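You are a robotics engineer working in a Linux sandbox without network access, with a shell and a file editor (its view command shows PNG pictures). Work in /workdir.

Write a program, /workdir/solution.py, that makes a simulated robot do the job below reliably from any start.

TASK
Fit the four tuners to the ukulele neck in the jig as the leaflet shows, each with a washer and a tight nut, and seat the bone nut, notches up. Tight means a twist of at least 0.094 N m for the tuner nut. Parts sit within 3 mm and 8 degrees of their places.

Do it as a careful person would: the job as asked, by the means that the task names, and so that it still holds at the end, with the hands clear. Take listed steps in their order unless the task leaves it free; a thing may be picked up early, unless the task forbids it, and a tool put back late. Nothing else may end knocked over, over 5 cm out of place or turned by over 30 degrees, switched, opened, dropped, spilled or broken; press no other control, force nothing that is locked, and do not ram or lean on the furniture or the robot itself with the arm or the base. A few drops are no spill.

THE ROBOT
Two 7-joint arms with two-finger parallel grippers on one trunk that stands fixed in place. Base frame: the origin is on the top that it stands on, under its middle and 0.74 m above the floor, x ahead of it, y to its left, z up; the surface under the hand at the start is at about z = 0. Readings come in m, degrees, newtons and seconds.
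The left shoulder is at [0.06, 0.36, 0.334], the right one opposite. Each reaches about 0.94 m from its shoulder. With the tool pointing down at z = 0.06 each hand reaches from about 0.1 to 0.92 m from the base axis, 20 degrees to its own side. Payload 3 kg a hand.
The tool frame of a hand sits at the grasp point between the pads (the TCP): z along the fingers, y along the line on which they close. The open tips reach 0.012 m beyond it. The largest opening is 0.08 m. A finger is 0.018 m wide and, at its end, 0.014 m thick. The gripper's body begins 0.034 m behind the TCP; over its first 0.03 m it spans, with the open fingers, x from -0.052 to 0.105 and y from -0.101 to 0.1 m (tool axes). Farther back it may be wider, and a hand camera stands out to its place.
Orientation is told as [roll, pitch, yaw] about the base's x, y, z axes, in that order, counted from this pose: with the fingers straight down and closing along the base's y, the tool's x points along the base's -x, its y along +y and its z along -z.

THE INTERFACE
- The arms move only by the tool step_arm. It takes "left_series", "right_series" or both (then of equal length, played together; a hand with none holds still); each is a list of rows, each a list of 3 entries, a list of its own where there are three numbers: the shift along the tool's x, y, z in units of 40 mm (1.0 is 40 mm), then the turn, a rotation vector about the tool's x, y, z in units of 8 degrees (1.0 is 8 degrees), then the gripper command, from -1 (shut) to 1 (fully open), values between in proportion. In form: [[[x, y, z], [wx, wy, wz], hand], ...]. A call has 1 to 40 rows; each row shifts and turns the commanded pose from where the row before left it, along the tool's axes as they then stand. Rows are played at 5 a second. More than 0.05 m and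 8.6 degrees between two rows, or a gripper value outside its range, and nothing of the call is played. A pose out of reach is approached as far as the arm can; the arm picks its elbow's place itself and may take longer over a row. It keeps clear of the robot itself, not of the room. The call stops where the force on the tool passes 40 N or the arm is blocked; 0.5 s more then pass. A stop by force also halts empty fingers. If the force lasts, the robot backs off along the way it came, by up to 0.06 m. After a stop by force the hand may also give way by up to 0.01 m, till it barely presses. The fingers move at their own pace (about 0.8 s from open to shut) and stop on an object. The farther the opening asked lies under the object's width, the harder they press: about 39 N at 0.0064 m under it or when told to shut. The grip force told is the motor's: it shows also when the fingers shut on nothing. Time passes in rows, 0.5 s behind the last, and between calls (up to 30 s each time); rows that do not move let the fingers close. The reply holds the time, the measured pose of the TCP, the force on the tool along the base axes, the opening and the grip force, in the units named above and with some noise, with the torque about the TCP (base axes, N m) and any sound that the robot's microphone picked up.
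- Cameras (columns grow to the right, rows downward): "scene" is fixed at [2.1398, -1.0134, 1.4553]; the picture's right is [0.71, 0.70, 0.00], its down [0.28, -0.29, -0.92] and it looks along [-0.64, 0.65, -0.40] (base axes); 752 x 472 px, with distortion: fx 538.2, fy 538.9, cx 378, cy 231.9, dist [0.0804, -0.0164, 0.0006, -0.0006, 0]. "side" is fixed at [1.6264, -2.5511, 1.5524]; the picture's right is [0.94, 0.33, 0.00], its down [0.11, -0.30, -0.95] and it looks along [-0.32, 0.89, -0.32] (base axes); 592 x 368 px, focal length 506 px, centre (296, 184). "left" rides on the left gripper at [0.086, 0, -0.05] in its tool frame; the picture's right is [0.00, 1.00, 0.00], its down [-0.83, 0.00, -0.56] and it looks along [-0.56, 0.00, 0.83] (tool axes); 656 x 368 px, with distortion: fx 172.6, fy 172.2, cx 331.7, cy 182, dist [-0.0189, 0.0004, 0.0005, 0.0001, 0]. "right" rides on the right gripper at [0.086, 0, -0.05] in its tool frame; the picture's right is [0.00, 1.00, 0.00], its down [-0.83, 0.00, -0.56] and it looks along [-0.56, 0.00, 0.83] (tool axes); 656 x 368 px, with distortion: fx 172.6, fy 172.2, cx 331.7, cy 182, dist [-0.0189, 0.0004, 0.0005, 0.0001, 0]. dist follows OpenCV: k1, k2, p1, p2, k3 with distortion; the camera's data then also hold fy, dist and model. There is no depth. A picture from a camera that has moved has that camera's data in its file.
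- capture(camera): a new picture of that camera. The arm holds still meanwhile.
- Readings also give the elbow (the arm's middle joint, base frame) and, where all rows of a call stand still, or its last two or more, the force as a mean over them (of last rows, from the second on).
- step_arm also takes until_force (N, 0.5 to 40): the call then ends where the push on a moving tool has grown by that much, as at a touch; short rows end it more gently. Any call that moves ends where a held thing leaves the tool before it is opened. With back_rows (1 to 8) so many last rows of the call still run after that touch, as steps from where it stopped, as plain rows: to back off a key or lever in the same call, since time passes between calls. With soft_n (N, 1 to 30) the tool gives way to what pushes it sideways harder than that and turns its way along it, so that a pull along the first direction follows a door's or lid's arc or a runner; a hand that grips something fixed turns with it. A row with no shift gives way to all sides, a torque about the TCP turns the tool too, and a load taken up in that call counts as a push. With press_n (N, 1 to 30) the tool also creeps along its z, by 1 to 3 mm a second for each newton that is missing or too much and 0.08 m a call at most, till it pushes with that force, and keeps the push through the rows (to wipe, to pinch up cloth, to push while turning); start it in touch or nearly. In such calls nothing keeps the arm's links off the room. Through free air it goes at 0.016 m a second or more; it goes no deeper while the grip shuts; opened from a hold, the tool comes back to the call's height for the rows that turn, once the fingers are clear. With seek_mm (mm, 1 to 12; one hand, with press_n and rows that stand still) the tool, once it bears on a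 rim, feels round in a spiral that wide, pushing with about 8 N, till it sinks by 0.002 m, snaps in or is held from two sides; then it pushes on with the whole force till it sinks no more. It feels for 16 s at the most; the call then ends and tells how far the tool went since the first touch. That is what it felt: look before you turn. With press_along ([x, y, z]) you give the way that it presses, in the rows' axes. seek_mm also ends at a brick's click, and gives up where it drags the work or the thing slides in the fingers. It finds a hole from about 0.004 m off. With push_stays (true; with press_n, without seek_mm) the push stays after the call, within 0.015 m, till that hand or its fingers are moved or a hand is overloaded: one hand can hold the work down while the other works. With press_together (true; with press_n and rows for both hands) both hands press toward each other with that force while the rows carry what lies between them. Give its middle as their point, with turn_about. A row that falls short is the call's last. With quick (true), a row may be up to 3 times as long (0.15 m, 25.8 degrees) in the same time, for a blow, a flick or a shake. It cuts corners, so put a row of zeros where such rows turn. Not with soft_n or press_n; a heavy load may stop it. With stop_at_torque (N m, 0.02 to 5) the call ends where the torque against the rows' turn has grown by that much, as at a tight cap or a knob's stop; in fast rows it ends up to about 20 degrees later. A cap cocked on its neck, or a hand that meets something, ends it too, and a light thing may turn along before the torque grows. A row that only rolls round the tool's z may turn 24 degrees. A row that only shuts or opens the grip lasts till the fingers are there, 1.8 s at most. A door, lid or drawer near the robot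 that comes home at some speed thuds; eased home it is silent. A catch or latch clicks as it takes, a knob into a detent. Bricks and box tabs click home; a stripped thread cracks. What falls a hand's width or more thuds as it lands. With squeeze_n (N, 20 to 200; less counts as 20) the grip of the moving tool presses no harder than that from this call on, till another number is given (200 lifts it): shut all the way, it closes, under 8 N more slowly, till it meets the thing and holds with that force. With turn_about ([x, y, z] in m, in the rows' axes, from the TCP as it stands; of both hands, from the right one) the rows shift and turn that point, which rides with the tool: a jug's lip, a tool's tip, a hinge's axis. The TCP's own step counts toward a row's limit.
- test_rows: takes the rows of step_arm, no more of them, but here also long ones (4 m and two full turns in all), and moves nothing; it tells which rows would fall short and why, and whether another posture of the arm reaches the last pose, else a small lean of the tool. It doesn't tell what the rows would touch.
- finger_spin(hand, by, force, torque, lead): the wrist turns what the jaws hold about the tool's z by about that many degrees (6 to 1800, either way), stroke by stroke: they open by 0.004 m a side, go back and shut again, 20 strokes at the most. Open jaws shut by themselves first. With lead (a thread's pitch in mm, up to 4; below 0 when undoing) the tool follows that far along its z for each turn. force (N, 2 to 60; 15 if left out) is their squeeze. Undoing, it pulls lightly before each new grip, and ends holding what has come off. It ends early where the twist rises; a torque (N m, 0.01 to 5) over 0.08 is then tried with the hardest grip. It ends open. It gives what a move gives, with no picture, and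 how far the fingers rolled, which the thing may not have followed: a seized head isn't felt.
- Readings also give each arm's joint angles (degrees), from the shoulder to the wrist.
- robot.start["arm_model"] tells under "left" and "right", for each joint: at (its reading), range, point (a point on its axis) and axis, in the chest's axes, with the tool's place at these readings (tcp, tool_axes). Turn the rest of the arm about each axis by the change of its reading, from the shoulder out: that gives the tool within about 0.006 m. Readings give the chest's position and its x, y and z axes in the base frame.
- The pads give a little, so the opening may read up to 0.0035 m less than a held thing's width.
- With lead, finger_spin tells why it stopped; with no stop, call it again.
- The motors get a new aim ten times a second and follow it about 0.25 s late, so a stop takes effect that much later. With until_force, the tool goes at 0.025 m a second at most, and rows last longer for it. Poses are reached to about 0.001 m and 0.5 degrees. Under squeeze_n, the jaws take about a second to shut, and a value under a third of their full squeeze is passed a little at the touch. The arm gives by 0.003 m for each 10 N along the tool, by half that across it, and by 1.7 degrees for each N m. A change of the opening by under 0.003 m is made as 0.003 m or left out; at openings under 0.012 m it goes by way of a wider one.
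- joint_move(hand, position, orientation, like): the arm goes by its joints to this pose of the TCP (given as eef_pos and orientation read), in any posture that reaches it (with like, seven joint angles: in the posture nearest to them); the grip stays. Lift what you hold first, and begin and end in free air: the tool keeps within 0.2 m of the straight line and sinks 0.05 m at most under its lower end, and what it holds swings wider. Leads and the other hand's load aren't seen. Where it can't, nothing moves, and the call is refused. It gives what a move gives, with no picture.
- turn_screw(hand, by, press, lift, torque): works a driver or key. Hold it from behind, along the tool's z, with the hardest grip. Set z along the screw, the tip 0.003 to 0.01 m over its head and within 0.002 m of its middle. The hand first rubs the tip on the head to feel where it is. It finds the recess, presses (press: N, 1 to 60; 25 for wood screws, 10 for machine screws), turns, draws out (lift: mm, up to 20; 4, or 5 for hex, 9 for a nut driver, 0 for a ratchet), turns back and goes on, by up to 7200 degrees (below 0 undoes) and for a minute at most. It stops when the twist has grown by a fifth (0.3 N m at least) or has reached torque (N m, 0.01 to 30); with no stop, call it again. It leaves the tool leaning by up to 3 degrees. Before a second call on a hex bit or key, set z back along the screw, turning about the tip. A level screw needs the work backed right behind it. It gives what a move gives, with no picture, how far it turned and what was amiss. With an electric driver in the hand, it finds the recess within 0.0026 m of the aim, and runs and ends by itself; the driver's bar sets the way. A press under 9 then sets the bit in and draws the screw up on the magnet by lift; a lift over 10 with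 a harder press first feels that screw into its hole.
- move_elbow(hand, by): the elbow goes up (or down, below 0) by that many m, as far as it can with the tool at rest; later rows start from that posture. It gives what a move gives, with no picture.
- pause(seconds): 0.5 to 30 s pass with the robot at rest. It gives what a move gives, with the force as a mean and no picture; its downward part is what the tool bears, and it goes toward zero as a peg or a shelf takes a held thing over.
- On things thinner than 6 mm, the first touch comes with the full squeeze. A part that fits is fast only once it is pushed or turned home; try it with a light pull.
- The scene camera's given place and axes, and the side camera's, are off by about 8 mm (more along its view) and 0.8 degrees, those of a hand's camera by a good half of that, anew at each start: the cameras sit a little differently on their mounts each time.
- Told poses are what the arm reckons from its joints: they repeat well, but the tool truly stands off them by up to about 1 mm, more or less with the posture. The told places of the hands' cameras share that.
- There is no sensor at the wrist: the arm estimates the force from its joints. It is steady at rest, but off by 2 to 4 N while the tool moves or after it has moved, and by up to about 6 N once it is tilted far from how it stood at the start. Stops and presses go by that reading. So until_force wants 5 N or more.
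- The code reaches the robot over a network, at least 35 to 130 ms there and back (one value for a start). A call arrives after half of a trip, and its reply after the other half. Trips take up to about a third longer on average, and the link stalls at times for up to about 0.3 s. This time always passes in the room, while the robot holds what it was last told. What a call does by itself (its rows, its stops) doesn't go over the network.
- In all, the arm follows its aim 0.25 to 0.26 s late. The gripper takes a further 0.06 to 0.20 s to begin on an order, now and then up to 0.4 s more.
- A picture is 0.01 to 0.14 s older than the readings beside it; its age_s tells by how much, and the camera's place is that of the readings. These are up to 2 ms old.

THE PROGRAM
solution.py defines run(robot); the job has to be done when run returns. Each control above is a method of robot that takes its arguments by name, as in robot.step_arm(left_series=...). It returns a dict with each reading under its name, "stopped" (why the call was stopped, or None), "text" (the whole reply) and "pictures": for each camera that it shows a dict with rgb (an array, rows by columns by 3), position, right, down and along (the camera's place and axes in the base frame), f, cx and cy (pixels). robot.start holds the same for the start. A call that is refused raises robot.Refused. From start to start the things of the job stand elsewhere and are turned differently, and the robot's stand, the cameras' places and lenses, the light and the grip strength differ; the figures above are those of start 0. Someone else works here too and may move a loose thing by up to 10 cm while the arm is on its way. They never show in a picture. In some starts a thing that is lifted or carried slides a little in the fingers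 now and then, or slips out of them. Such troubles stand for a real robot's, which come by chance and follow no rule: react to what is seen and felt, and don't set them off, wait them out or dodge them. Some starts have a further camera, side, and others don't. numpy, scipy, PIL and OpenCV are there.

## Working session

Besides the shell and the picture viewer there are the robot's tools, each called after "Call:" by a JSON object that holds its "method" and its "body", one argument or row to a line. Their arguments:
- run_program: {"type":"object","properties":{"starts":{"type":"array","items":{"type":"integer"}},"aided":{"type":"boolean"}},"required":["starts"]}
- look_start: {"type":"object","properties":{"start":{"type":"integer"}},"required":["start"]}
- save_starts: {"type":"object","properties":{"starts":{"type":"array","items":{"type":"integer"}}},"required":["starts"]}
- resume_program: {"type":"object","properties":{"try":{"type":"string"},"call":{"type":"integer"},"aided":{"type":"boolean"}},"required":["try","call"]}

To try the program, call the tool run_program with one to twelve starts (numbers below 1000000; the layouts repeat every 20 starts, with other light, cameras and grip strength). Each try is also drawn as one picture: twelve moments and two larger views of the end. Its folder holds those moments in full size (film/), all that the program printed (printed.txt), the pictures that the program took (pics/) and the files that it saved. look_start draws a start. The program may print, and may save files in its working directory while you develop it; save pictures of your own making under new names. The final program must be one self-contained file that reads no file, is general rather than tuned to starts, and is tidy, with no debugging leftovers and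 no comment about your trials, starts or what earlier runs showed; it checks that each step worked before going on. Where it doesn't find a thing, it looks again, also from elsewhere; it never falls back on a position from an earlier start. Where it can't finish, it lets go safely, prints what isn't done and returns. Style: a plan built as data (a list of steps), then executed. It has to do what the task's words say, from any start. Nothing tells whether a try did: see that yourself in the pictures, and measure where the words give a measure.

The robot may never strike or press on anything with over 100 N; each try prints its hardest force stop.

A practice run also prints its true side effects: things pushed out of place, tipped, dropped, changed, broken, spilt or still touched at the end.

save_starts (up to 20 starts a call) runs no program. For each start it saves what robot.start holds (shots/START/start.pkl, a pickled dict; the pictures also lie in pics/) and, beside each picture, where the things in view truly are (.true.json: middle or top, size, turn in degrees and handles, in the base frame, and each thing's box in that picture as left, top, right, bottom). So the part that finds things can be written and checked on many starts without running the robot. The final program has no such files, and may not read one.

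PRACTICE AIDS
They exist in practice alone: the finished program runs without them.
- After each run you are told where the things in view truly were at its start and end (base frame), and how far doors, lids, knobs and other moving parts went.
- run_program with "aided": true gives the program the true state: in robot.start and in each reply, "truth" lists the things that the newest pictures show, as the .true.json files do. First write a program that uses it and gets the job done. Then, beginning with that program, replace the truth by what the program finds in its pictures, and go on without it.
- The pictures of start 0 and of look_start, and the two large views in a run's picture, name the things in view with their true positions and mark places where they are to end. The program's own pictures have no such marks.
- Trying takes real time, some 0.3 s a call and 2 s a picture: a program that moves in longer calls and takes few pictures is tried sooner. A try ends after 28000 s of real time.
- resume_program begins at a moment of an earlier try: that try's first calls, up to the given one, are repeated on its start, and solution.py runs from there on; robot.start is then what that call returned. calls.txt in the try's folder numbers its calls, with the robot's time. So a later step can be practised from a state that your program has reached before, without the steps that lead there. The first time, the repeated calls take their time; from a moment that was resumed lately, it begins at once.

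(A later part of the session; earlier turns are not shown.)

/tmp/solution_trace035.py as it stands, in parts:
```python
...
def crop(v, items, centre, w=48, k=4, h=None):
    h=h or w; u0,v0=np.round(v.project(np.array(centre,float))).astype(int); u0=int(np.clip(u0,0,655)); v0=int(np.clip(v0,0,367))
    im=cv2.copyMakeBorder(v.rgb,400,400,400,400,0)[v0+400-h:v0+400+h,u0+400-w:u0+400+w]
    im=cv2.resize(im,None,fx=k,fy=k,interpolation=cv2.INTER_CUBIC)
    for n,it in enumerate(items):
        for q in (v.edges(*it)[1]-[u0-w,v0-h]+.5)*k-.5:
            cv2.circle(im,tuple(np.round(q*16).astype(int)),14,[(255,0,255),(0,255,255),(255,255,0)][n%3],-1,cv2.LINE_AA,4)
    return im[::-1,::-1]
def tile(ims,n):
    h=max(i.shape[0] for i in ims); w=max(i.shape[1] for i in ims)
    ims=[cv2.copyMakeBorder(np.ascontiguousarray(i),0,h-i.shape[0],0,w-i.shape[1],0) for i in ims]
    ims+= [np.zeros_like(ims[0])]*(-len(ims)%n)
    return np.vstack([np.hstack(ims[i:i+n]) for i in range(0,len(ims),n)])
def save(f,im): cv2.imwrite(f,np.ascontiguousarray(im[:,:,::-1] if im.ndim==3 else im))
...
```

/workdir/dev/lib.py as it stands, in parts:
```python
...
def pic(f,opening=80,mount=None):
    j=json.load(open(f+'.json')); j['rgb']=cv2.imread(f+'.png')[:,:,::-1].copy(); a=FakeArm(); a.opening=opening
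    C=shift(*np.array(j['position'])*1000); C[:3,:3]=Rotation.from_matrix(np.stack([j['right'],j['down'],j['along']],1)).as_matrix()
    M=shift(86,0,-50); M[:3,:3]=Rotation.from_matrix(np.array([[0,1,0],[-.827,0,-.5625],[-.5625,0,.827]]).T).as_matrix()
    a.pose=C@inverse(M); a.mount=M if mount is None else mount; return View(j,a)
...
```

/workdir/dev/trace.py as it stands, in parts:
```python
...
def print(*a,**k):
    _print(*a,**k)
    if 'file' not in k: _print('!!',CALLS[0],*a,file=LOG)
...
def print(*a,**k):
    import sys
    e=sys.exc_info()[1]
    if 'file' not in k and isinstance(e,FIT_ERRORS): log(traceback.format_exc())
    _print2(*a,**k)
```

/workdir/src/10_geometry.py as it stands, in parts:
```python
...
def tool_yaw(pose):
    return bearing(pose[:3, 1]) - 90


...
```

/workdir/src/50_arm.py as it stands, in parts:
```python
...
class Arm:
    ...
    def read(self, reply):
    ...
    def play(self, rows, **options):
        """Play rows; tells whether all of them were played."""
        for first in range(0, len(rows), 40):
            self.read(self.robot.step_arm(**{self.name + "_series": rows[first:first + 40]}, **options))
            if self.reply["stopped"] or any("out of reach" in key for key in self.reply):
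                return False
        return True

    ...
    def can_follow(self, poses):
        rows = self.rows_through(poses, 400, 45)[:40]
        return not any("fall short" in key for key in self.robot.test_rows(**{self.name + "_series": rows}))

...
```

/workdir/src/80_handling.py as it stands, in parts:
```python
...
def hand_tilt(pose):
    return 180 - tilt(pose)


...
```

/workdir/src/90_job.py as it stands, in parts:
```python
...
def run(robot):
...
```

Call:
{"method": "run_program", "body": {
  "starts": [302,312,313,314,315,316,317,318,319,320,321,322],
  "aided": false
}}

```text
start 302: the program ran to its end; ended at 1812 s after 932 calls; force stops 0; side effects: none; picture: runs/049_start302/film.png
truly, at the start (base frame, m): ukulele tuner middle [0.312, -0.352, 0.025], turned -72.0 degrees; ukulele tuner middle [0.315, -0.267, 0.026], turned -58.0 degrees; ukulele tuner middle [0.488, -0.266, 0.032], turned -85.0 degrees; ukulele tuner middle [0.493, -0.391, 0.011], turned -35.0 degrees; ukulele neck middle [0.59, 0.012, 0.038], turned 90.0 degrees; brass tuner washer middle [0.425, 0.268, 0.019], turned 90.0 degrees; brass tuner washer middle [0.425, 0.314, 0.019], turned 90.0 degrees; brass tuner washer middle [0.379, 0.268, 0.019], turned 90.0 degrees; brass tuner washer middle [0.379, 0.314, 0.019], turned 90.0 degrees; white bone nut middle [0.606, 0.26, 0.015], turned -130.0 degrees; tuner nut middle [0.438, 0.333, 0.013], turned 110.0 degrees; tuner nut middle [0.615, 0.366, 0.013], turned -132.0 degrees; tuner nut middle [0.411, 0.402, 0.003], turned 47.0 degrees; maple neck jig middle [0.425, 0.01, 0.033], turned 90.0 degrees; ukulele board middle [0.495, 0.01, 0.024], turned 90.0 degrees
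truly, at the end (base frame, m): ukulele tuner middle [0.459, -0.116, 0.069], turned 88.0 degrees; ukulele tuner middle [0.459, -0.161, 0.069], turned 89.0 degrees; ukulele tuner middle [0.394, -0.115, 0.069], turned 88.0 degrees; ukulele tuner middle [0.395, -0.161, 0.069], turned 88.0 degrees; ukulele neck middle [0.427, 0.012, 0.05], turned 90.0 degrees; brass tuner washer middle [0.408, -0.117, 0.073], turned 53.0 degrees; brass tuner washer middle [0.446, -0.163, 0.073], turned 108.0 degrees; brass tuner washer middle [0.445, -0.117, 0.073], turned 20.0 degrees; brass tuner washer middle [0.408, -0.163, 0.073], turned 48.0 degrees; white bone nut middle [0.427, -0.078, 0.078], turned 90.0 degrees; tuner nut middle [0.408, -0.163, 0.077], turned 93.0 degrees; tuner nut middle [0.408, -0.117, 0.077], turned 153.0 degrees; tuner nut middle [0.446, -0.163, 0.077], turned -26.0 degrees; tuner nut middle [0.446, -0.117, 0.077], turned 152.0 degrees
truly, parts that move: brown carton left bottom flap turns from 90 (shut) to 0 (open) degrees: -1.1 at the start, -1.1 to -1.1 on the way, -1.1 at the end; brown carton right bottom flap turns from 90 (shut) to 0 (open) degrees: 1 at the start, 1 to 1 on the way, 1 at the end
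put in tuner 4: the right arm was stopped on its way
put on washer 3: the left arm was stopped on its way
The tuners, washers, nuts and the bone nut are fitted.

start 312: the program ran to its end; ended at 1758 s after 906 calls; force stops 0; side effects: none; picture: runs/049_start312/film.png
truly, at the start (base frame, m): ukulele tuner middle [0.513, -0.332, 0.022], turned 112.0 degrees; ukulele tuner middle [0.441, -0.311, 0.026], turned 112.0 degrees; ukulele tuner middle [0.374, -0.317, 0.026], turned 145.0 degrees; ukulele tuner middle [0.334, -0.201, 0.032], turned -127.0 degrees; ukulele neck middle [0.573, -0.033, 0.038], turned 91.0 degrees; brass tuner washer middle [0.375, 0.318, 0.019], turned 90.0 degrees; brass tuner washer middle [0.375, 0.364, 0.019], turned 90.0 degrees; brass tuner washer middle [0.329, 0.318, 0.019], turned 90.0 degrees; brass tuner washer middle [0.329, 0.364, 0.019], turned 90.0 degrees; white bone nut middle [0.298, 0.361, 0.015], turned -24.0 degrees; tuner nut middle [0.427, 0.428, 0.003], turned 164.0 degrees; tuner nut middle [0.355, 0.43, 0.003], turned -119.0 degrees; tuner nut middle [0.594, 0.319, 0.013], turned 85.0 degrees; tuner nut middle [0.447, 0.316, 0.013], turned -161.0 degrees; ukulele board middle [0.445, 0.06, 0.024], turned 90.0 degrees; maple neck jig middle [0.375, 0.06, 0.033], turned 90.0 degrees
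truly, at the end (base frame, m): ukulele tuner middle [0.407, -0.066, 0.069], turned 88.0 degrees; ukulele tuner middle [0.407, -0.112, 0.069], turned 88.0 degrees; ukulele tuner middle [0.343, -0.11, 0.069], turned 88.0 degrees; ukulele tuner middle [0.343, -0.064, 0.069], turned 87.0 degrees; ukulele neck middle [0.375, 0.063, 0.05], turned 90.0 degrees; brass tuner washer middle [0.393, -0.113, 0.073], turned 81.0 degrees; brass tuner washer middle [0.355, -0.112, 0.073], turned 27.0 degrees; brass tuner washer middle [0.393, -0.067, 0.073], turned 94.0 degrees; brass tuner washer middle [0.356, -0.066, 0.073], turned 8.0 degrees; white bone nut middle [0.375, -0.028, 0.078], turned 90.0 degrees; tuner nut middle [0.394, -0.067, 0.077], turned 152.0 degrees; tuner nut middle [0.356, -0.067, 0.077], turned -149.0 degrees; tuner nut middle [0.394, -0.113, 0.077], turned 152.0 degrees; tuner nut middle [0.356, -0.113, 0.077], turned -149.0 degrees
truly, parts that move: brown carton left bottom flap turns from 90 (shut) to 0 (open) degrees: -1.1 at the start, -1.1 to -1.1 on the way, -1.1 at the end; brown carton right bottom flap turns from 90 (shut) to 0 (open) degrees: 1 at the start, 1 to 1 on the way, 1 at the end
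put in tuner 4: the right arm was stopped on its way
put on washer 1: the left arm was stopped on its way
screw on and tighten nut 2: the left arm was stopped on its way
The tuners, washers, nuts and the bone nut are fitted.

start 313: the program ran to its end; ended at 1573 s after 777 calls; force stops 0; side effects: none; picture: runs/049_start313/film.png
truly, at the start (base frame, m): ukulele tuner middle [0.625, -0.275, 0.032], turned 93.0 degrees; ukulele tuner middle [0.56, -0.351, 0.032], turned -3.0 degrees; ukulele tuner middle [0.508, -0.425, 0.025], turned 158.0 degrees; ukulele tuner middle [0.451, -0.336, 0.032], turned -73.0 degrees; ukulele neck middle [0.59, -0.038, 0.038], turned 90.0 degrees; brass tuner washer middle [0.425, 0.218, 0.019], turned 90.0 degrees; brass tuner washer middle [0.425, 0.264, 0.019], turned 90.0 degrees; brass tuner washer middle [0.379, 0.218, 0.019], turned 90.0 degrees; brass tuner washer middle [0.379, 0.264, 0.019], turned 90.0 degrees; white bone nut middle [0.485, 0.323, 0.014], turned -4.0 degrees; tuner nut middle [0.322, 0.235, 0.003], turned 131.0 degrees; tuner nut middle [0.647, 0.256, 0.013], turned -26.0 degrees; tuner nut middle [0.349, 0.283, 0.013], turned 160.0 degrees; tuner nut middle [0.605, 0.331, 0.003], turned 149.0 degrees; ukulele board middle [0.495, -0.04, 0.024], turned 90.0 degrees; maple neck jig middle [0.425, -0.04, 0.033], turned 90.0 degrees
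truly, at the end (base frame, m): ukulele tuner middle [0.459, -0.212, 0.069], turned 88.0 degrees; ukulele tuner middle [0.459, -0.166, 0.069], turned 88.0 degrees; ukulele tuner middle [0.394, -0.211, 0.069], turned 88.0 degrees; ukulele tuner middle [0.394, -0.165, 0.069], turned 88.0 degrees; ukulele neck middle [0.427, -0.038, 0.05], turned 90.0 degrees; brass tuner washer middle [0.445, -0.167, 0.073], turned 56.0 degrees; brass tuner washer middle [0.407, -0.213, 0.073], turned 52.0 degrees; brass tuner washer middle [0.408, -0.167, 0.073], turned 89.0 degrees; brass tuner washer middle [0.446, -0.213, 0.073], turned 51.0 degrees; white bone nut middle [0.427, -0.128, 0.078], turned -90.0 degrees; tuner nut middle [0.407, -0.167, 0.077], turned -29.0 degrees; tuner nut middle [0.407, -0.213, 0.077], turned -88.0 degrees; tuner nut middle [0.445, -0.213, 0.077], turned 92.0 degrees; tuner nut middle [0.445, -0.167, 0.077], turned 91.0 degrees
truly, parts that move: brown carton left bottom flap turns from 90 (shut) to 0 (open) degrees: -1.1 at the start, -1.1 to -1.1 on the way, -1.1 at the end; brown carton right bottom flap turns from 90 (shut) to 0 (open) degrees: 1 at the start, 1 to 1 on the way, 1 at the end
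The tuners, washers, nuts and the bone nut are fitted.

start 314: the program ran to its end; ended at 1681 s after 828 calls; force stops 0; side effects: none; picture: runs/049_start314/film.png
truly, at the start (base frame, m): ukulele tuner middle [0.49, -0.39, 0.007], turned 88.0 degrees; ukulele tuner middle [0.454, -0.235, 0.032], turned -74.0 degrees; ukulele tuner middle [0.564, -0.314, 0.032], turned -116.0 degrees; ukulele tuner middle [0.38, -0.328, 0.032], turned 118.0 degrees; ukulele neck middle [0.59, 0.012, 0.038], turned 90.0 degrees; brass tuner washer middle [0.425, 0.268, 0.019], turned 90.0 degrees; brass tuner washer middle [0.425, 0.314, 0.019], turned 90.0 degrees; brass tuner washer middle [0.379, 0.268, 0.019], turned 90.0 degrees; brass tuner washer middle [0.379, 0.314, 0.019], turned 90.0 degrees; white bone nut middle [0.583, 0.336, 0.015], turned -87.0 degrees; tuner nut middle [0.315, 0.355, 0.003], turned -116.0 degrees; tuner nut middle [0.345, 0.288, 0.013], turned 88.0 degrees; tuner nut middle [0.496, 0.379, 0.003], turned -171.0 degrees; tuner nut middle [0.595, 0.368, 0.013], turned 123.0 degrees; ukulele board middle [0.495, 0.01, 0.024], turned 90.0 degrees; maple neck jig middle [0.425, 0.01, 0.033], turned 90.0 degrees
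truly, at the end (base frame, m): ukulele tuner middle [0.458, -0.162, 0.069], turned 88.0 degrees; ukulele tuner middle [0.458, -0.116, 0.069], turned 88.0 degrees; ukulele tuner middle [0.393, -0.161, 0.069], turned 88.0 degrees; ukulele tuner middle [0.393, -0.115, 0.069], turned 87.0 degrees; ukulele neck middle [0.427, 0.013, 0.05], turned 90.0 degrees; brass tuner washer middle [0.445, -0.117, 0.073], turned 64.0 degrees; brass tuner washer middle [0.444, -0.163, 0.073], turned 41.0 degrees; brass tuner washer middle [0.407, -0.117, 0.073], turned 125.0 degrees; brass tuner washer middle [0.406, -0.163, 0.073], turned 51.0 degrees; white bone nut middle [0.427, -0.078, 0.078], turned 90.0 degrees; tuner nut middle [0.445, -0.163, 0.077], turned 152.0 degrees; tuner nut middle [0.407, -0.117, 0.077], turned 31.0 degrees; tuner nut middle [0.445, -0.117, 0.077], turned 151.0 degrees; tuner nut middle [0.407, -0.163, 0.077], turned 93.0 degrees
truly, parts that move: brown carton left bottom flap turns from 90 (shut) to 0 (open) degrees: -1.1 at the start, -1.1 to -1.1 on the way, -1.1 at the end; brown carton right bottom flap turns from 90 (shut) to 0 (open) degrees: 1 at the start, 1 to 1 on the way, 1 at the end
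put in tuner 3: the right arm was stopped on its way
The tuners, washers, nuts and the bone nut are fitted.

start 315: the program ran to its end; ended at 1552 s after 740 calls; force stops 0; side effects: none; picture: runs/049_start315/film.png
truly, at the start (base frame, m): ukulele tuner middle [0.53, -0.361, 0.032], turned 165.0 degrees; ukulele tuner middle [0.606, -0.311, 0.032], turned -25.0 degrees; ukulele tuner middle [0.541, -0.305, 0.032], turned 72.0 degrees; ukulele tuner middle [0.438, -0.447, 0.022], turned 170.0 degrees; ukulele neck middle [0.59, -0.038, 0.038], turned 90.0 degrees; brass tuner washer middle [0.425, 0.218, 0.019], turned 90.0 degrees; brass tuner washer middle [0.425, 0.264, 0.019], turned 90.0 degrees; brass tuner washer middle [0.379, 0.218, 0.019], turned 90.0 degrees; brass tuner washer middle [0.379, 0.264, 0.019], turned 90.0 degrees; white bone nut middle [0.345, 0.28, 0.015], turned -34.0 degrees; tuner nut middle [0.595, 0.307, 0.013], turned 85.0 degrees; tuner nut middle [0.552, 0.286, 0.013], turned 31.0 degrees; tuner nut middle [0.624, 0.301, 0.013], turned -94.0 degrees; tuner nut middle [0.393, 0.23, 0.013], turned -76.0 degrees; maple neck jig middle [0.425, -0.04, 0.033], turned 90.0 degrees; ukulele board middle [0.495, -0.04, 0.024], turned 90.0 degrees
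truly, at the end (base frame, m): ukulele tuner middle [0.457, -0.165, 0.069], turned 89.0 degrees; ukulele tuner middle [0.457, -0.211, 0.069], turned 88.0 degrees; ukulele tuner middle [0.393, -0.164, 0.069], turned 88.0 degrees; ukulele tuner middle [0.393, -0.21, 0.069], turned 88.0 degrees; ukulele neck middle [0.427, -0.037, 0.05], turned 89.0 degrees; brass tuner washer middle [0.406, -0.166, 0.073], turned 57.0 degrees; brass tuner washer middle [0.406, -0.212, 0.073], turned 49.0 degrees; brass tuner washer middle [0.444, -0.167, 0.073], turned -7.0 degrees; brass tuner washer middle [0.444, -0.212, 0.073], turned 61.0 degrees; white bone nut middle [0.425, -0.128, 0.078], turned -91.0 degrees; tuner nut middle [0.406, -0.213, 0.077], turned -28.0 degrees; tuner nut middle [0.444, -0.166, 0.077], turned -28.0 degrees; tuner nut middle [0.406, -0.167, 0.077], turned -149.0 degrees; tuner nut middle [0.444, -0.213, 0.077], turned -86.0 degrees
truly, parts that move: brown carton left bottom flap turns from 90 (shut) to 0 (open) degrees: -1.1 at the start, -1.1 to -1.1 on the way, -1.1 at the end; brown carton right bottom flap turns from 90 (shut) to 0 (open) degrees: 1 at the start, 1 to 1 on the way, 1 at the end
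put on washer 4: the washer is not seen in its place
The tuners, washers, nuts and the bone nut are fitted.

start 316: the program ran to its end; ended at 1601 s after 845 calls; force stops 0; side effects: none; picture: runs/049_start316/film.png
truly, at the start (base frame, m): ukulele tuner middle [0.468, -0.252, 0.032], turned -12.0 degrees; ukulele tuner middle [0.347, -0.377, 0.022], turned 148.0 degrees; ukulele tuner middle [0.4, -0.237, 0.032], turned 119.0 degrees; ukulele tuner middle [0.478, -0.397, 0.012], turned -110.0 degrees; ukulele neck middle [0.572, -0.092, 0.04], turned -91.0 degrees; brass tuner washer middle [0.425, 0.268, 0.019], turned 90.0 degrees; brass tuner washer middle [0.425, 0.314, 0.019], turned 90.0 degrees; brass tuner washer middle [0.379, 0.268, 0.019], turned 90.0 degrees; brass tuner washer middle [0.379, 0.314, 0.019], turned 90.0 degrees; white bone nut middle [0.623, 0.323, 0.015], turned 1.0 degrees; tuner nut middle [0.64, 0.258, 0.013], turned -5.0 degrees; tuner nut middle [0.394, 0.301, 0.013], turned -13.0 degrees; tuner nut middle [0.518, 0.335, 0.013], turned 131.0 degrees; tuner nut middle [0.45, 0.295, 0.013], turned 161.0 degrees; ukulele board middle [0.495, 0.01, 0.024], turned 90.0 degrees; maple neck jig middle [0.425, 0.01, 0.033], turned 90.0 degrees
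truly, at the end (base frame, m): ukulele tuner middle [0.458, -0.115, 0.069], turned 88.0 degrees; ukulele tuner middle [0.458, -0.161, 0.069], turned 88.0 degrees; ukulele tuner middle [0.393, -0.114, 0.069], turned 87.0 degrees; ukulele tuner middle [0.393, -0.16, 0.069], turned 88.0 degrees; ukulele neck middle [0.427, 0.013, 0.05], turned 90.0 degrees; brass tuner washer middle [0.445, -0.116, 0.073], turned 74.0 degrees; brass tuner washer middle [0.444, -0.162, 0.073], turned 17.0 degrees; brass tuner washer middle [0.407, -0.116, 0.073], turned 79.0 degrees; brass tuner washer middle [0.406, -0.162, 0.073], turned 52.0 degrees; white bone nut middle [0.426, -0.077, 0.078], turned -90.0 degrees; tuner nut middle [0.407, -0.163, 0.077], turned -90.0 degrees; tuner nut middle [0.445, -0.117, 0.077], turned -88.0 degrees; tuner nut middle [0.407, -0.117, 0.077], turned 31.0 degrees; tuner nut middle [0.445, -0.163, 0.077], turned 153.0 degrees
truly, parts that move: brown carton left bottom flap turns from 90 (shut) to 0 (open) degrees: -1.1 at the start, -1.1 to -1.1 on the way, -1.1 at the end; brown carton right bottom flap turns from 90 (shut) to 0 (open) degrees: 1 at the start, 1 to 1 on the way, 1 at the end
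The tuners, washers, nuts and the bone nut are fitted.

start 317: the program ran to its end; ended at 1865 s after 1013 calls; force stops 0; side effects: none; picture: runs/049_start317/film.png
truly, at the start (base frame, m): ukulele tuner middle [0.445, -0.205, 0.032], turned 154.0 degrees; ukulele tuner middle [0.36, -0.286, 0.012], turned -65.0 degrees; ukulele tuner middle [0.575, -0.142, 0.032], turned -169.0 degrees; ukulele tuner middle [0.338, -0.195, 0.032], turned 165.0 degrees; ukulele neck middle [0.605, 0.178, 0.038], turned 92.0 degrees; brass tuner washer middle [0.425, 0.368, 0.019], turned 90.0 degrees; brass tuner washer middle [0.425, 0.414, 0.019], turned 90.0 degrees; brass tuner washer middle [0.379, 0.368, 0.019], turned 90.0 degrees; brass tuner washer middle [0.379, 0.414, 0.019], turned 90.0 degrees; white bone nut middle [0.659, 0.472, 0.003], turned 10.0 degrees; tuner nut middle [0.318, 0.437, 0.003], turned -25.0 degrees; tuner nut middle [0.52, 0.484, 0.003], turned -33.0 degrees; tuner nut middle [0.425, 0.426, 0.013], turned -161.0 degrees; tuner nut middle [0.49, 0.376, 0.013], turned -115.0 degrees; ukulele board middle [0.495, 0.11, 0.024], turned 90.0 degrees; maple neck jig middle [0.425, 0.11, 0.033], turned 90.0 degrees
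truly, at the end (base frame, m): ukulele tuner middle [0.458, -0.015, 0.069], turned 89.0 degrees; ukulele tuner middle [0.458, -0.062, 0.069], turned 88.0 degrees; ukulele tuner middle [0.394, -0.015, 0.069], turned 89.0 degrees; ukulele tuner middle [0.394, -0.061, 0.069], turned 88.0 degrees; ukulele neck middle [0.427, 0.112, 0.05], turned 90.0 degrees; white bone nut middle [0.427, 0.022, 0.078], turned -90.0 degrees; tuner nut middle [0.407, -0.017, 0.077], turned -85.0 degrees; tuner nut middle [0.445, -0.063, 0.077], turned 154.0 degrees; tuner nut middle [0.407, -0.063, 0.077], turned -147.0 degrees
truly, parts that move: brown carton left bottom flap turns from 90 (shut) to 0 (open) degrees: -1.1 at the start, -1.1 to -1.1 on the way, -1.1 at the end; brown carton right bottom flap turns from 90 (shut) to 0 (open) degrees: 1 at the start, 1 to 1 on the way, 1 at the end
seat the bone nut: the jaws met something on their way down
seat the bone nut: the jaws met something on their way down
seat the bone nut: the jaws met something on their way down
seat the bone nut: the jaws met something on their way down
seat the bone nut: the jaws met something on their way down
seat the bone nut: the jaws met something on their way down
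seat the bone nut: the jaws met something on their way down
The tuners, washers, nuts and the bone nut are fitted.

start 318: the program ran to its end; ended at 1645 s after 844 calls; force stops 0; side effects: none; picture: runs/049_start318/film.png
truly, at the start (base frame, m): ukulele tuner middle [0.461, -0.431, 0.022], turned 131.0 degrees; ukulele tuner middle [0.516, -0.27, 0.032], turned -89.0 degrees; ukulele tuner middle [0.547, -0.326, 0.032], turned 57.0 degrees; ukulele tuner middle [0.298, -0.442, 0.022], turned 93.0 degrees; ukulele neck middle [0.54, -0.038, 0.038], turned 90.0 degrees; brass tuner washer middle [0.375, 0.218, 0.019], turned 90.0 degrees; brass tuner washer middle [0.375, 0.264, 0.019], turned 90.0 degrees; brass tuner washer middle [0.329, 0.218, 0.019], turned 90.0 degrees; white bone nut middle [0.495, 0.315, 0.015], turned 52.0 degrees; tuner nut middle [0.357, 0.214, 0.013], turned 42.0 degrees; tuner nut middle [0.563, 0.285, 0.013], turned -42.0 degrees; tuner nut middle [0.393, 0.311, 0.013], turned 134.0 degrees; tuner nut middle [0.593, 0.233, 0.013], turned 16.0 degrees; maple neck jig middle [0.375, -0.04, 0.033], turned 90.0 degrees; ukulele board middle [0.445, -0.04, 0.024], turned 90.0 degrees
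truly, at the end (base frame, m): ukulele tuner middle [0.408, -0.212, 0.069], turned 88.0 degrees; ukulele tuner middle [0.408, -0.166, 0.069], turned 87.0 degrees; ukulele tuner middle [0.343, -0.165, 0.069], turned 88.0 degrees; ukulele tuner middle [0.343, -0.211, 0.069], turned 88.0 degrees; ukulele neck middle [0.377, -0.038, 0.05], turned 90.0 degrees; brass tuner washer middle [0.357, -0.167, 0.073], turned 55.0 degrees; brass tuner washer middle [0.356, -0.213, 0.073], turned 50.0 degrees; brass tuner washer middle [0.395, -0.167, 0.073], turned 8.0 degrees; brass tuner washer middle [0.394, -0.213, 0.073], turned 77.0 degrees; white bone nut middle [0.376, -0.129, 0.078], turned -90.0 degrees; tuner nut middle [0.357, -0.167, 0.077], turned -119.0 degrees; tuner nut middle [0.395, -0.167, 0.077], turned -90.0 degrees; tuner nut middle [0.357, -0.213, 0.077], turned 62.0 degrees; tuner nut middle [0.394, -0.213, 0.077], turned -28.0 degrees
truly, parts that move: brown carton left bottom flap turns from 90 (shut) to 0 (open) degrees: -1.1 at the start, -1.1 to -1.1 on the way, -1.1 at the end; brown carton right bottom flap turns from 90 (shut) to 0 (open) degrees: 1 at the start, 1 to 1 on the way, 1 at the end
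screw on and tighten nut 2: the part has moved
seat the bone nut: the left arm was stopped on its way
The tuners, washers, nuts and the bone nut are fitted.

start 319: the program ran to its end; ended at 1443 s after 707 calls; force stops 0; side effects: none; picture: runs/049_start319/film.png
truly, at the start (base frame, m): ukulele tuner middle [0.466, -0.29, 0.032], turned 36.0 degrees; ukulele tuner middle [0.529, -0.268, 0.032], turned 100.0 degrees; ukulele tuner middle [0.386, -0.341, 0.032], turned -45.0 degrees; ukulele tuner middle [0.45, -0.4, 0.022], turned 95.0 degrees; ukulele neck middle [0.59, 0.012, 0.038], turned 90.0 degrees; brass tuner washer middle [0.425, 0.268, 0.019], turned 90.0 degrees; brass tuner washer middle [0.425, 0.314, 0.019], turned 90.0 degrees; brass tuner washer middle [0.379, 0.268, 0.019], turned 90.0 degrees; brass tuner washer middle [0.379, 0.314, 0.019], turned 90.0 degrees; white bone nut middle [0.638, 0.298, 0.015], turned -45.0 degrees; tuner nut middle [0.457, 0.407, 0.003], turned -110.0 degrees; tuner nut middle [0.599, 0.261, 0.013], turned 59.0 degrees; tuner nut middle [0.633, 0.395, 0.003], turned -154.0 degrees; tuner nut middle [0.424, 0.341, 0.013], turned -112.0 degrees; ukulele board middle [0.495, 0.01, 0.024], turned 90.0 degrees; maple neck jig middle [0.425, 0.01, 0.033], turned 90.0 degrees
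truly, at the end (base frame, m): ukulele tuner middle [0.459, -0.114, 0.069], turned 89.0 degrees; ukulele tuner middle [0.458, -0.161, 0.069], turned 88.0 degrees; ukulele tuner middle [0.394, -0.114, 0.069], turned 88.0 degrees; ukulele tuner middle [0.394, -0.16, 0.069], turned 88.0 degrees; ukulele neck middle [0.427, 0.014, 0.05], turned 90.0 degrees; brass tuner washer middle [0.408, -0.162, 0.073], turned 102.0 degrees; brass tuner washer middle [0.445, -0.161, 0.073], turned 37.0 degrees; brass tuner washer middle [0.407, -0.116, 0.073], turned 79.0 degrees; brass tuner washer middle [0.445, -0.116, 0.073], turned 59.0 degrees; white bone nut middle [0.427, -0.077, 0.078], turned -90.0 degrees; tuner nut middle [0.407, -0.162, 0.077], turned 154.0 degrees; tuner nut middle [0.445, -0.116, 0.077], turned -26.0 degrees; tuner nut middle [0.407, -0.116, 0.077], turned 153.0 degrees; tuner nut middle [0.445, -0.162, 0.077], turned -145.0 degrees
truly, parts that move: brown carton left bottom flap turns from 90 (shut) to 0 (open) degrees: -1.1 at the start, -1.1 to -1.1 on the way, -1.1 at the end; brown carton right bottom flap turns from 90 (shut) to 0 (open) degrees: 1 at the start, 1 to 1 on the way, 1 at the end
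The tuners, washers, nuts and the bone nut are fitted.

start 320: the program ran to its end; ended at 1588 s after 798 calls; force stops 0; side effects: none; picture: runs/049_start320/film.png
truly, at the start (base frame, m): ukulele tuner middle [0.54, -0.286, 0.032], turned -97.0 degrees; ukulele tuner middle [0.374, -0.408, 0.027], turned 167.0 degrees; ukulele tuner middle [0.327, -0.306, 0.032], turned 10.0 degrees; ukulele tuner middle [0.532, -0.384, 0.032], turned -155.0 degrees; ukulele neck middle [0.54, -0.038, 0.038], turned 90.0 degrees; brass tuner washer middle [0.375, 0.218, 0.019], turned 90.0 degrees; brass tuner washer middle [0.375, 0.264, 0.019], turned 90.0 degrees; brass tuner washer middle [0.329, 0.218, 0.019], turned 90.0 degrees; brass tuner washer middle [0.329, 0.264, 0.019], turned 90.0 degrees; white bone nut middle [0.462, 0.306, 0.015], turned 114.0 degrees; tuner nut middle [0.39, 0.262, 0.013], turned -144.0 degrees; tuner nut middle [0.449, 0.212, 0.013], turned 171.0 degrees; tuner nut middle [0.587, 0.224, 0.013], turned 150.0 degrees; tuner nut middle [0.574, 0.317, 0.013], turned 43.0 degrees; maple neck jig middle [0.375, -0.04, 0.033], turned 90.0 degrees; ukulele board middle [0.445, -0.04, 0.024], turned 90.0 degrees
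truly, at the end (base frame, m): ukulele tuner middle [0.407, -0.165, 0.069], turned 88.0 degrees; ukulele tuner middle [0.407, -0.211, 0.069], turned 88.0 degrees; ukulele tuner middle [0.343, -0.21, 0.069], turned 87.0 degrees; ukulele tuner middle [0.343, -0.164, 0.069], turned 87.0 degrees; ukulele neck middle [0.376, -0.037, 0.05], turned 90.0 degrees; brass tuner washer middle [0.394, -0.166, 0.073], turned 48.0 degrees; brass tuner washer middle [0.356, -0.166, 0.073], turned 7.0 degrees; brass tuner washer middle [0.356, -0.212, 0.073], turned 88.0 degrees; brass tuner washer middle [0.394, -0.212, 0.073], turned 52.0 degrees; white bone nut middle [0.376, -0.128, 0.078], turned -90.0 degrees; tuner nut middle [0.394, -0.166, 0.077], turned 151.0 degrees; tuner nut middle [0.394, -0.213, 0.077], turned 151.0 degrees; tuner nut middle [0.356, -0.167, 0.077], turned 62.0 degrees; tuner nut middle [0.356, -0.212, 0.077], turned -57.0 degrees
truly, parts that move: brown carton left bottom flap turns from 90 (shut) to 0 (open) degrees: -1.1 at the start, -1.1 to -1.1 on the way, -1.1 at the end; brown carton right bottom flap turns from 90 (shut) to 0 (open) degrees: 1 at the start, 1 to 1 on the way, 1 at the end
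seat the bone nut: the left arm was stopped on its way
The tuners, washers, nuts and the bone nut are fitted.

start 321: the program ran to its end; ended at 1487 s after 719 calls; force stops 0; side effects: none; picture: runs/049_start321/film.png
truly, at the start (base frame, m): ukulele tuner middle [0.474, -0.295, 0.022], turned 32.0 degrees; ukulele tuner middle [0.562, -0.237, 0.032], turned 65.0 degrees; ukulele tuner middle [0.499, -0.192, 0.032], turned -84.0 degrees; ukulele tuner middle [0.33, -0.15, 0.032], turned 108.0 degrees; ukulele neck middle [0.61, 0.012, 0.035], turned -96.0 degrees; brass tuner washer middle [0.425, 0.368, 0.019], turned 90.0 degrees; brass tuner washer middle [0.425, 0.414, 0.019], turned 90.0 degrees; brass tuner washer middle [0.379, 0.368, 0.019], turned 90.0 degrees; brass tuner washer middle [0.379, 0.414, 0.019], turned 90.0 degrees; white bone nut middle [0.541, 0.465, 0.015], turned 145.0 degrees; tuner nut middle [0.557, 0.425, 0.013], turned 172.0 degrees; tuner nut middle [0.577, 0.501, 0.003], turned 18.0 degrees; tuner nut middle [0.447, 0.432, 0.013], turned -110.0 degrees; tuner nut middle [0.637, 0.447, 0.013], turned 27.0 degrees; ukulele board middle [0.495, 0.11, 0.024], turned 90.0 degrees; maple neck jig middle [0.425, 0.11, 0.033], turned 90.0 degrees
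truly, at the end (base frame, m): ukulele tuner middle [0.459, -0.062, 0.069], turned 88.0 degrees; ukulele tuner middle [0.459, -0.016, 0.069], turned 88.0 degrees; ukulele tuner middle [0.394, -0.015, 0.069], turned 88.0 degrees; ukulele tuner middle [0.395, -0.061, 0.069], turned 88.0 degrees; ukulele neck middle [0.427, 0.112, 0.05], turned 90.0 degrees; brass tuner washer middle [0.446, -0.017, 0.073], turned 77.0 degrees; brass tuner washer middle [0.446, -0.063, 0.073], turned 90.0 degrees; brass tuner washer middle [0.408, -0.017, 0.073], turned 104.0 degrees; brass tuner washer middle [0.408, -0.063, 0.073], turned 21.0 degrees; white bone nut middle [0.428, 0.022, 0.078], turned 90.0 degrees; tuner nut middle [0.408, -0.063, 0.077], turned 92.0 degrees; tuner nut middle [0.408, -0.017, 0.077], turned -28.0 degrees; tuner nut middle [0.446, -0.063, 0.077], turned 93.0 degrees; tuner nut middle [0.446, -0.017, 0.077], turned -28.0 degrees
truly, parts that move: brown carton left bottom flap turns from 90 (shut) to 0 (open) degrees: -1.1 at the start, -1.1 to -1.1 on the way, -1.1 at the end; brown carton right bottom flap turns from 90 (shut) to 0 (open) degrees: 1 at the start, 1 to 1 on the way, 1 at the end
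The tuners, washers, nuts and the bone nut are fitted.

start 322: the program ran to its end; ended at 1854 s after 967 calls; force stops 0; side effects: none; picture: runs/049_start322/film.png
truly, at the start (base frame, m): ukulele tuner middle [0.313, -0.352, 0.025], turned -72.0 degrees; ukulele tuner middle [0.315, -0.267, 0.026], turned -58.0 degrees; ukulele tuner middle [0.488, -0.266, 0.032], turned -85.0 degrees; ukulele tuner middle [0.493, -0.391, 0.011], turned -35.0 degrees; ukulele neck middle [0.59, 0.012, 0.038], turned 90.0 degrees; brass tuner washer middle [0.425, 0.268, 0.019], turned 90.0 degrees; brass tuner washer middle [0.425, 0.314, 0.019], turned 90.0 degrees; brass tuner washer middle [0.379, 0.268, 0.019], turned 90.0 degrees; brass tuner washer middle [0.379, 0.314, 0.019], turned 90.0 degrees; white bone nut middle [0.606, 0.26, 0.015], turned -130.0 degrees; tuner nut middle [0.438, 0.333, 0.013], turned 110.0 degrees; tuner nut middle [0.615, 0.366, 0.013], turned -132.0 degrees; tuner nut middle [0.411, 0.402, 0.003], turned 47.0 degrees; tuner nut middle [0.324, 0.329, 0.003], turned -85.0 degrees; ukulele board middle [0.495, 0.01, 0.024], turned 90.0 degrees; maple neck jig middle [0.425, 0.01, 0.033], turned 90.0 degrees
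truly, at the end (base frame, m): ukulele tuner middle [0.456, -0.163, 0.069], turned 87.0 degrees; ukulele tuner middle [0.457, -0.117, 0.069], turned 87.0 degrees; ukulele tuner middle [0.392, -0.116, 0.069], turned 88.0 degrees; ukulele tuner middle [0.392, -0.162, 0.069], turned 87.0 degrees; ukulele neck middle [0.425, 0.011, 0.05], turned 90.0 degrees; brass tuner washer middle [0.443, -0.118, 0.073], turned 80.0 degrees; brass tuner washer middle [0.405, -0.164, 0.073], turned 71.0 degrees; brass tuner washer middle [0.405, -0.118, 0.073], turned 22.0 degrees; brass tuner washer middle [0.443, -0.164, 0.073], turned 49.0 degrees; white bone nut middle [0.424, -0.079, 0.078], turned 89.0 degrees; tuner nut middle [0.405, -0.164, 0.077], turned 89.0 degrees; tuner nut middle [0.405, -0.118, 0.077], turned 152.0 degrees; tuner nut middle [0.443, -0.164, 0.077], turned -28.0 degrees; tuner nut middle [0.443, -0.118, 0.077], turned 151.0 degrees
truly, parts that move: brown carton left bottom flap turns from 90 (shut) to 0 (open) degrees: -1.1 at the start, -1.1 to -1.1 on the way, -1.1 at the end; brown carton right bottom flap turns from 90 (shut) to 0 (open) degrees: 1 at the start, 1 to 1 on the way, 1 at the end
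put in tuner 4: the right arm was stopped on its way
screw on and tighten nut 1: the part did not come up with the jaws
The tuners, washers, nuts and the bone nut are fitted.
```

```bash
cd /workdir && rm -f v/a.png && cat > dev/endclean2.py <<'E'
"""The last three close pictures of one clean run."""
exec(open('/workdir/dev/lib.py').read())
import sys
r=sys.argv[1]
P=sorted((f for f in glob.glob(r+'/pics/*.png') if not f.split('/')[-1].startswith('000')),key=lambda f:int(f.split('/')[-1].split('_')[0]))
W=np.array([427,-40,75.])
ims=[crop(pic(f[:-4]),[],W,70,4,55) for f in P[-3:]]
ims.append(cv2.resize(cv2.imread(sorted(glob.glob(r+'/film/*'))[-1])[:,:,::-1],(560,440)))
save('/workdir/v/a.png',tile(ims,2))
E
python3 dev/endclean2.py runs/049_start317; tail -230 runs/049_start317/calls.txt | awk '{print $4}' | sed 's/step_arm/s/;s/test_rows/t/;s/capture/C/;s/pause/\nP/' | tr -d '\n' | sed 's/P/\nP/g'; echo; grep -n pause runs/049_start317/calls.txt
```

```text
sssstsCtsCtsCtsCtsCtsCttsCsssss
PstsCtsCtsCttsCss
PstsCtsCtsCttsCsssss
PstsCtsCtsCttsCsssss
PstsCtsCtsCttsCsssss
PstsCtsCtsCttsCssss
PstsCtsCtsCttsCsss
PstsCtsCtsCttsCssssssttsssstsCtsCtsCtsCtsCtsCttsCssssssststsCtsCtsssstsssstsCtsCtsCts
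815:815 1641.2 s pause
832:832 1660.3 s pause
852:852 1682.3 s pause
872:872 1707.6 s pause
892:892 1731.5 s pause
911:911 1751.9 s pause
929:929 1771.7 s pause
```

View /workdir/v/a.png

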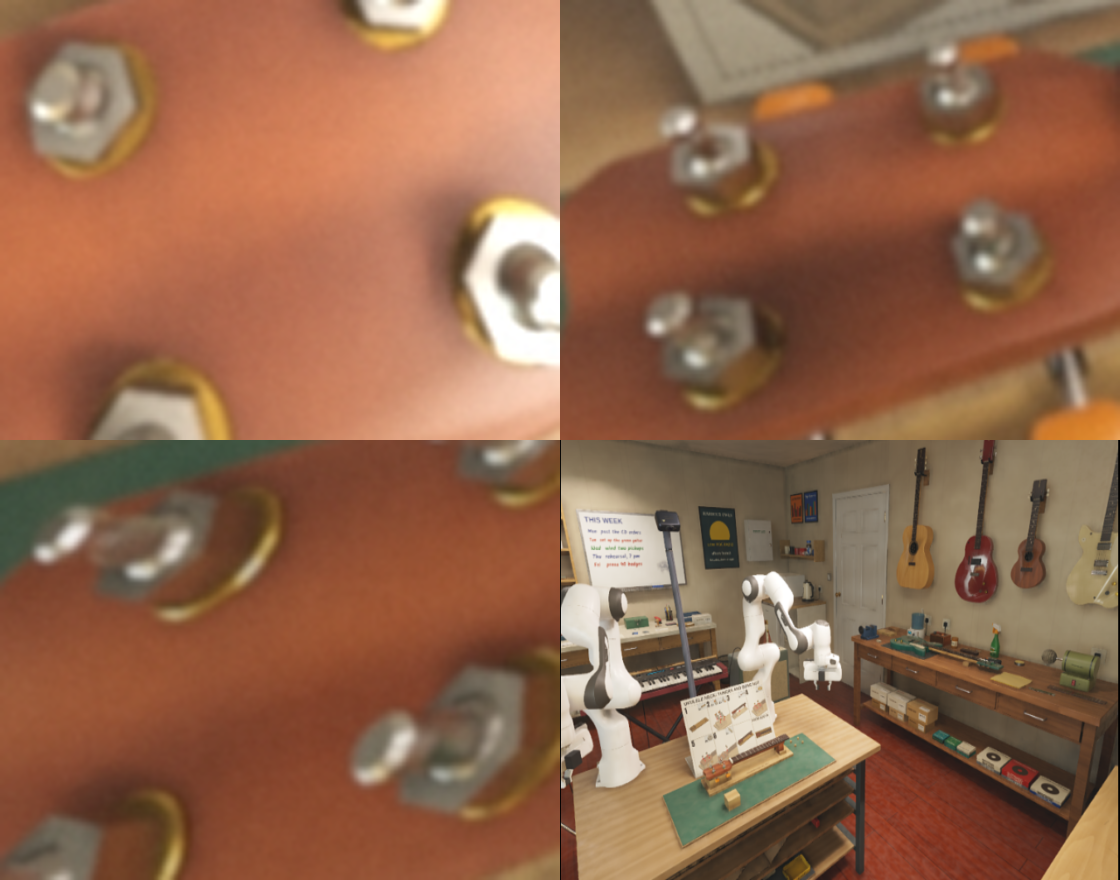

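```bash
cd /workdir && rm -f v/a.png && cat > dev/b317.py <<'E'
exec(open('/workdir/dev/lib.py').read())
r='/workdir/runs/049_start317'
P=sorted((f for f in glob.glob(r+'/pics/*.png') if not f.split('/')[-1].startswith('000')),key=lambda f:int(f.split('/')[-1].split('_')[0]))
ims=[]
for f in P:
    n=int(f.split('/')[-1].split('_')[0])
    if 795<n<965:
        v=pic(f[:-4])
        if v.tool[2,3]<70 and np.linalg.norm(v.tool[:2,3]-(659,472))<70:
            print(n,np.round(v.tool[:3,3],1),'yaw %.0f tilt %.0f'%(tool_yaw(v.tool),hand_tilt(v.tool)),np.round(v.tool[:3,2],2))
            ims.append(cv2.resize(v.rgb[90:320,178:478],None,fx=1.6,fy=1.6))
save('/workdir/v/a.png',tile(ims[:12],4))
E
python3 dev/b317.py; grep -l "met something" runs/0[34]*/printed.txt | while read f; do echo $f $(grep -c "met something" $f); done | awk '$2>1'
```

```text
797 [668.2 473.3  53.7] yaw -170 tilt 0 [ 0.    0.01 -1.  ]
runs/035_start6/printed.txt 4
runs/037_start18/printed.txt 3
runs/040_start11/printed.txt 2
runs/048_start306/printed.txt 3
runs/049_start317/printed.txt 7
```

View /workdir/v/a.png

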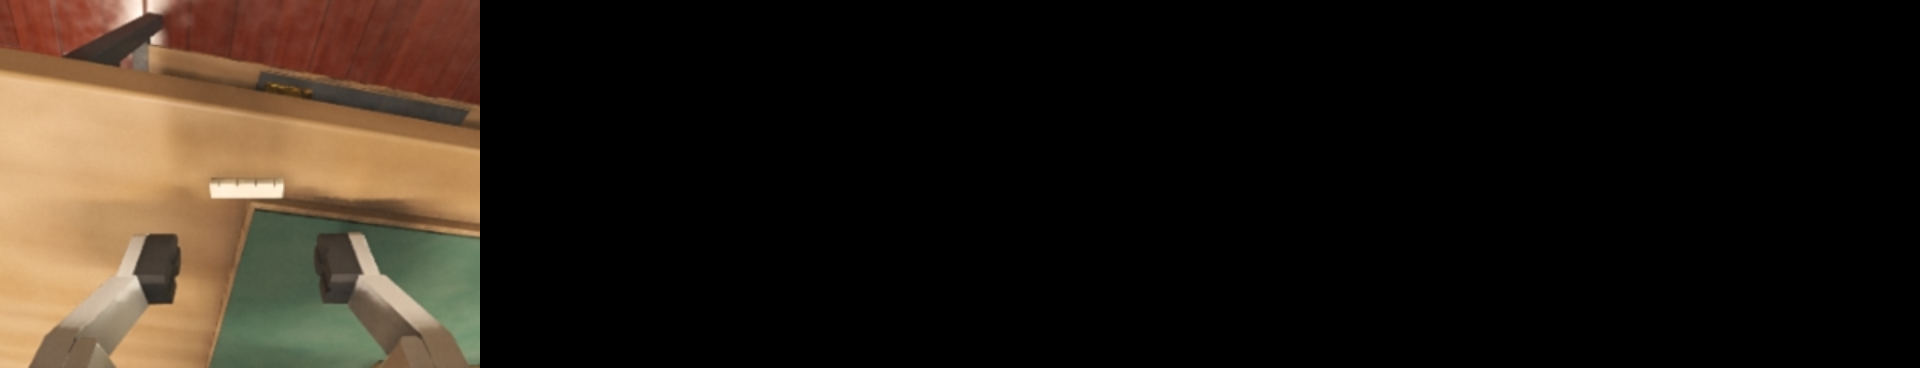

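```bash
cd /workdir && rm -f v/a.png && sed -i 's/v.tool\[2,3\]<70 and np.linalg.norm(v.tool\[:2,3\]-(659,472))<70/v.tool[2,3]<66/; s/795<n<965/797<n<990/' dev/b317.py && python3 dev/b317.py
```

```text
Traceback (most recent call last):
  File "/workdir/dev/b317.py", line 12, in <module>
    save('/workdir/v/a.png',tile(ims[:12],4))
                            ~~~~^^^^^^^^^^^^
  File "/workdir/dev/dbg.py", line 17, in tile
    h=max(i.shape[0] for i in ims); w=max(i.shape[1] for i in ims)
ValueError: max() iterable argument is empty
```

View /workdir/v/a.png

```text
The path /workdir/v/a.png does not exist. Please provide a valid path.
```

```bash
cd /workdir && cat > dev/b317.py <<'E'
exec(open('/workdir/dev/lib.py').read())
r='/workdir/runs/049_start317'
P=sorted((f for f in glob.glob(r+'/pics/*.png') if not f.split('/')[-1].startswith('000')),key=lambda f:int(f.split('/')[-1].split('_')[0]))
ims=[]
for f in P:
    n=int(f.split('/')[-1].split('_')[0])
    if 797<n<990:
        v=pic(f[:-4])
        if v.tool[2,3]<95 and n in (810,830,847,867,887,907,926,944,810+1) or (v.tool[2,3]<95 and hand_tilt(v.tool)>5):
            print(n,np.round(v.tool[:3,3],1),'yaw %.0f tilt %.0f'%(tool_yaw(v.tool),hand_tilt(v.tool)),np.round(v.tool[:3,2],2))
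            ims.append(cv2.resize(v.rgb[60:320,168:488],None,fx=1.5,fy=1.5))
        else: print('   ',n,np.round(v.tool[:3,3]),end='') if n<850 else 0
save('/workdir/v/a.png',tile(ims[:12],4))
E
python3 dev/b317.py; sed -n 795,835p runs/049_start317/calls.txt | awk '{printf "%s:%s:%s ",$1,$2,substr($4,1,1)}'
```

```text
    812 [598.  51. 105.]    815 [592. -35. 107.]    818 [677. -28. 106.]    821 [510. -10. 104.]    824 [592. -32. 103.]    827 [600.  52. 103.]    831 [595. -33. 105.]    846 [599.  51. 115.]    849 [592. -34. 116.]795:1618.8:s 796:1618.9:c 797:1620.3:t 798:1623.7:s 799:1623.8:c 800:1624.0:t 801:1625.6:s 802:1625.7:c 803:1625.8:t 804:1627.4:s 805:1627.5:c 806:1629.2:t 807:1629.3:t 808:1632.9:s 809:1633.0:c 810:1634.7:s 811:1636.1:s 812:1637.3:s 813:1638.3:s 814:1639.5:s 815:1641.2:p 816:1644.0:s 817:1644.1:t 818:1646.7:s 819:1646.8:c 820:1647.0:t 821:1648.5:s 822:1648.7:c 823:1648.8:t 824:1650.4:s 825:1650.5:c 826:1652.2:t 827:1652.3:t 828:1654.9:s 829:1655.0:c 830:1656.5:s 831:1658.7:s 832:1660.3:p 833:1663.1:s 834:1663.2:t 835:1665.8:s Traceback (most recent call last):
  File "/workdir/dev/b317.py", line 13, in <module>
    save('/workdir/v/a.png',tile(ims[:12],4))
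                            ~~~~^^^^^^^^^^^^
  File "/workdir/dev/dbg.py", line 17, in tile
    h=max(i.shape[0] for i in ims); w=max(i.shape[1] for i in ims)
ValueError: max() iterable argument is empty
```

View /workdir/v/a.png

```text
The path /workdir/v/a.png does not exist. Please provide a valid path.
```

```bash
cd /workdir && cat > dev/b317.py <<'E'
exec(open('/workdir/dev/lib.py').read())
r='/workdir/runs/049_start317'
P=sorted((f for f in glob.glob(r+'/pics/*.png') if not f.split('/')[-1].startswith('000')),key=lambda f:int(f.split('/')[-1].split('_')[0]))
C=[l.split()[0] for l in open(r+'/calls.txt') if 'capture' in l]; print(len(P),len(C))
ims=[]
for f,n in list(zip(P,C))[-55:]:
    v=pic(f[:-4])
    if v.tool[2,3]<70:
        print(n,np.round(v.tool[:3,3],1),'yaw %.0f tilt %.0f'%(tool_yaw(v.tool),hand_tilt(v.tool)),np.round(v.tool[:3,2],2))
        ims.append(cv2.resize(v.rgb[60:320,168:488],None,fx=1.5,fy=1.5))
save('/workdir/v/a.png',tile(ims[:12],4))
E
python3 dev/b317.py
```

```text
214 214
742 [668.2 473.3  53.7] yaw -170 tilt 0 [ 0.    0.01 -1.  ]
958 [ 559.  -281.7   67.3] yaw 5 tilt 0 [ 0.  0. -1.]
961 [ 499.4 -342.2   67.6] yaw 5 tilt 0 [ 0.  0. -1.]
964 [ 568.5 -391.2   67.1] yaw 5 tilt 0 [ 0.  0. -1.]
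967 [ 478.2 -255.9   57.9] yaw 65 tilt 0 [ 0.  0. -1.]
970 [ 501.4 -338.1   57.7] yaw 65 tilt 0 [ 0.  0. -1.]
973 [ 578.4 -301.8   58. ] yaw 65 tilt 0 [ 0.  0. -1.]
977 [ 501.8 -341.6   58.6] yaw -241 tilt 0 [ 0.  0. -1.]
```

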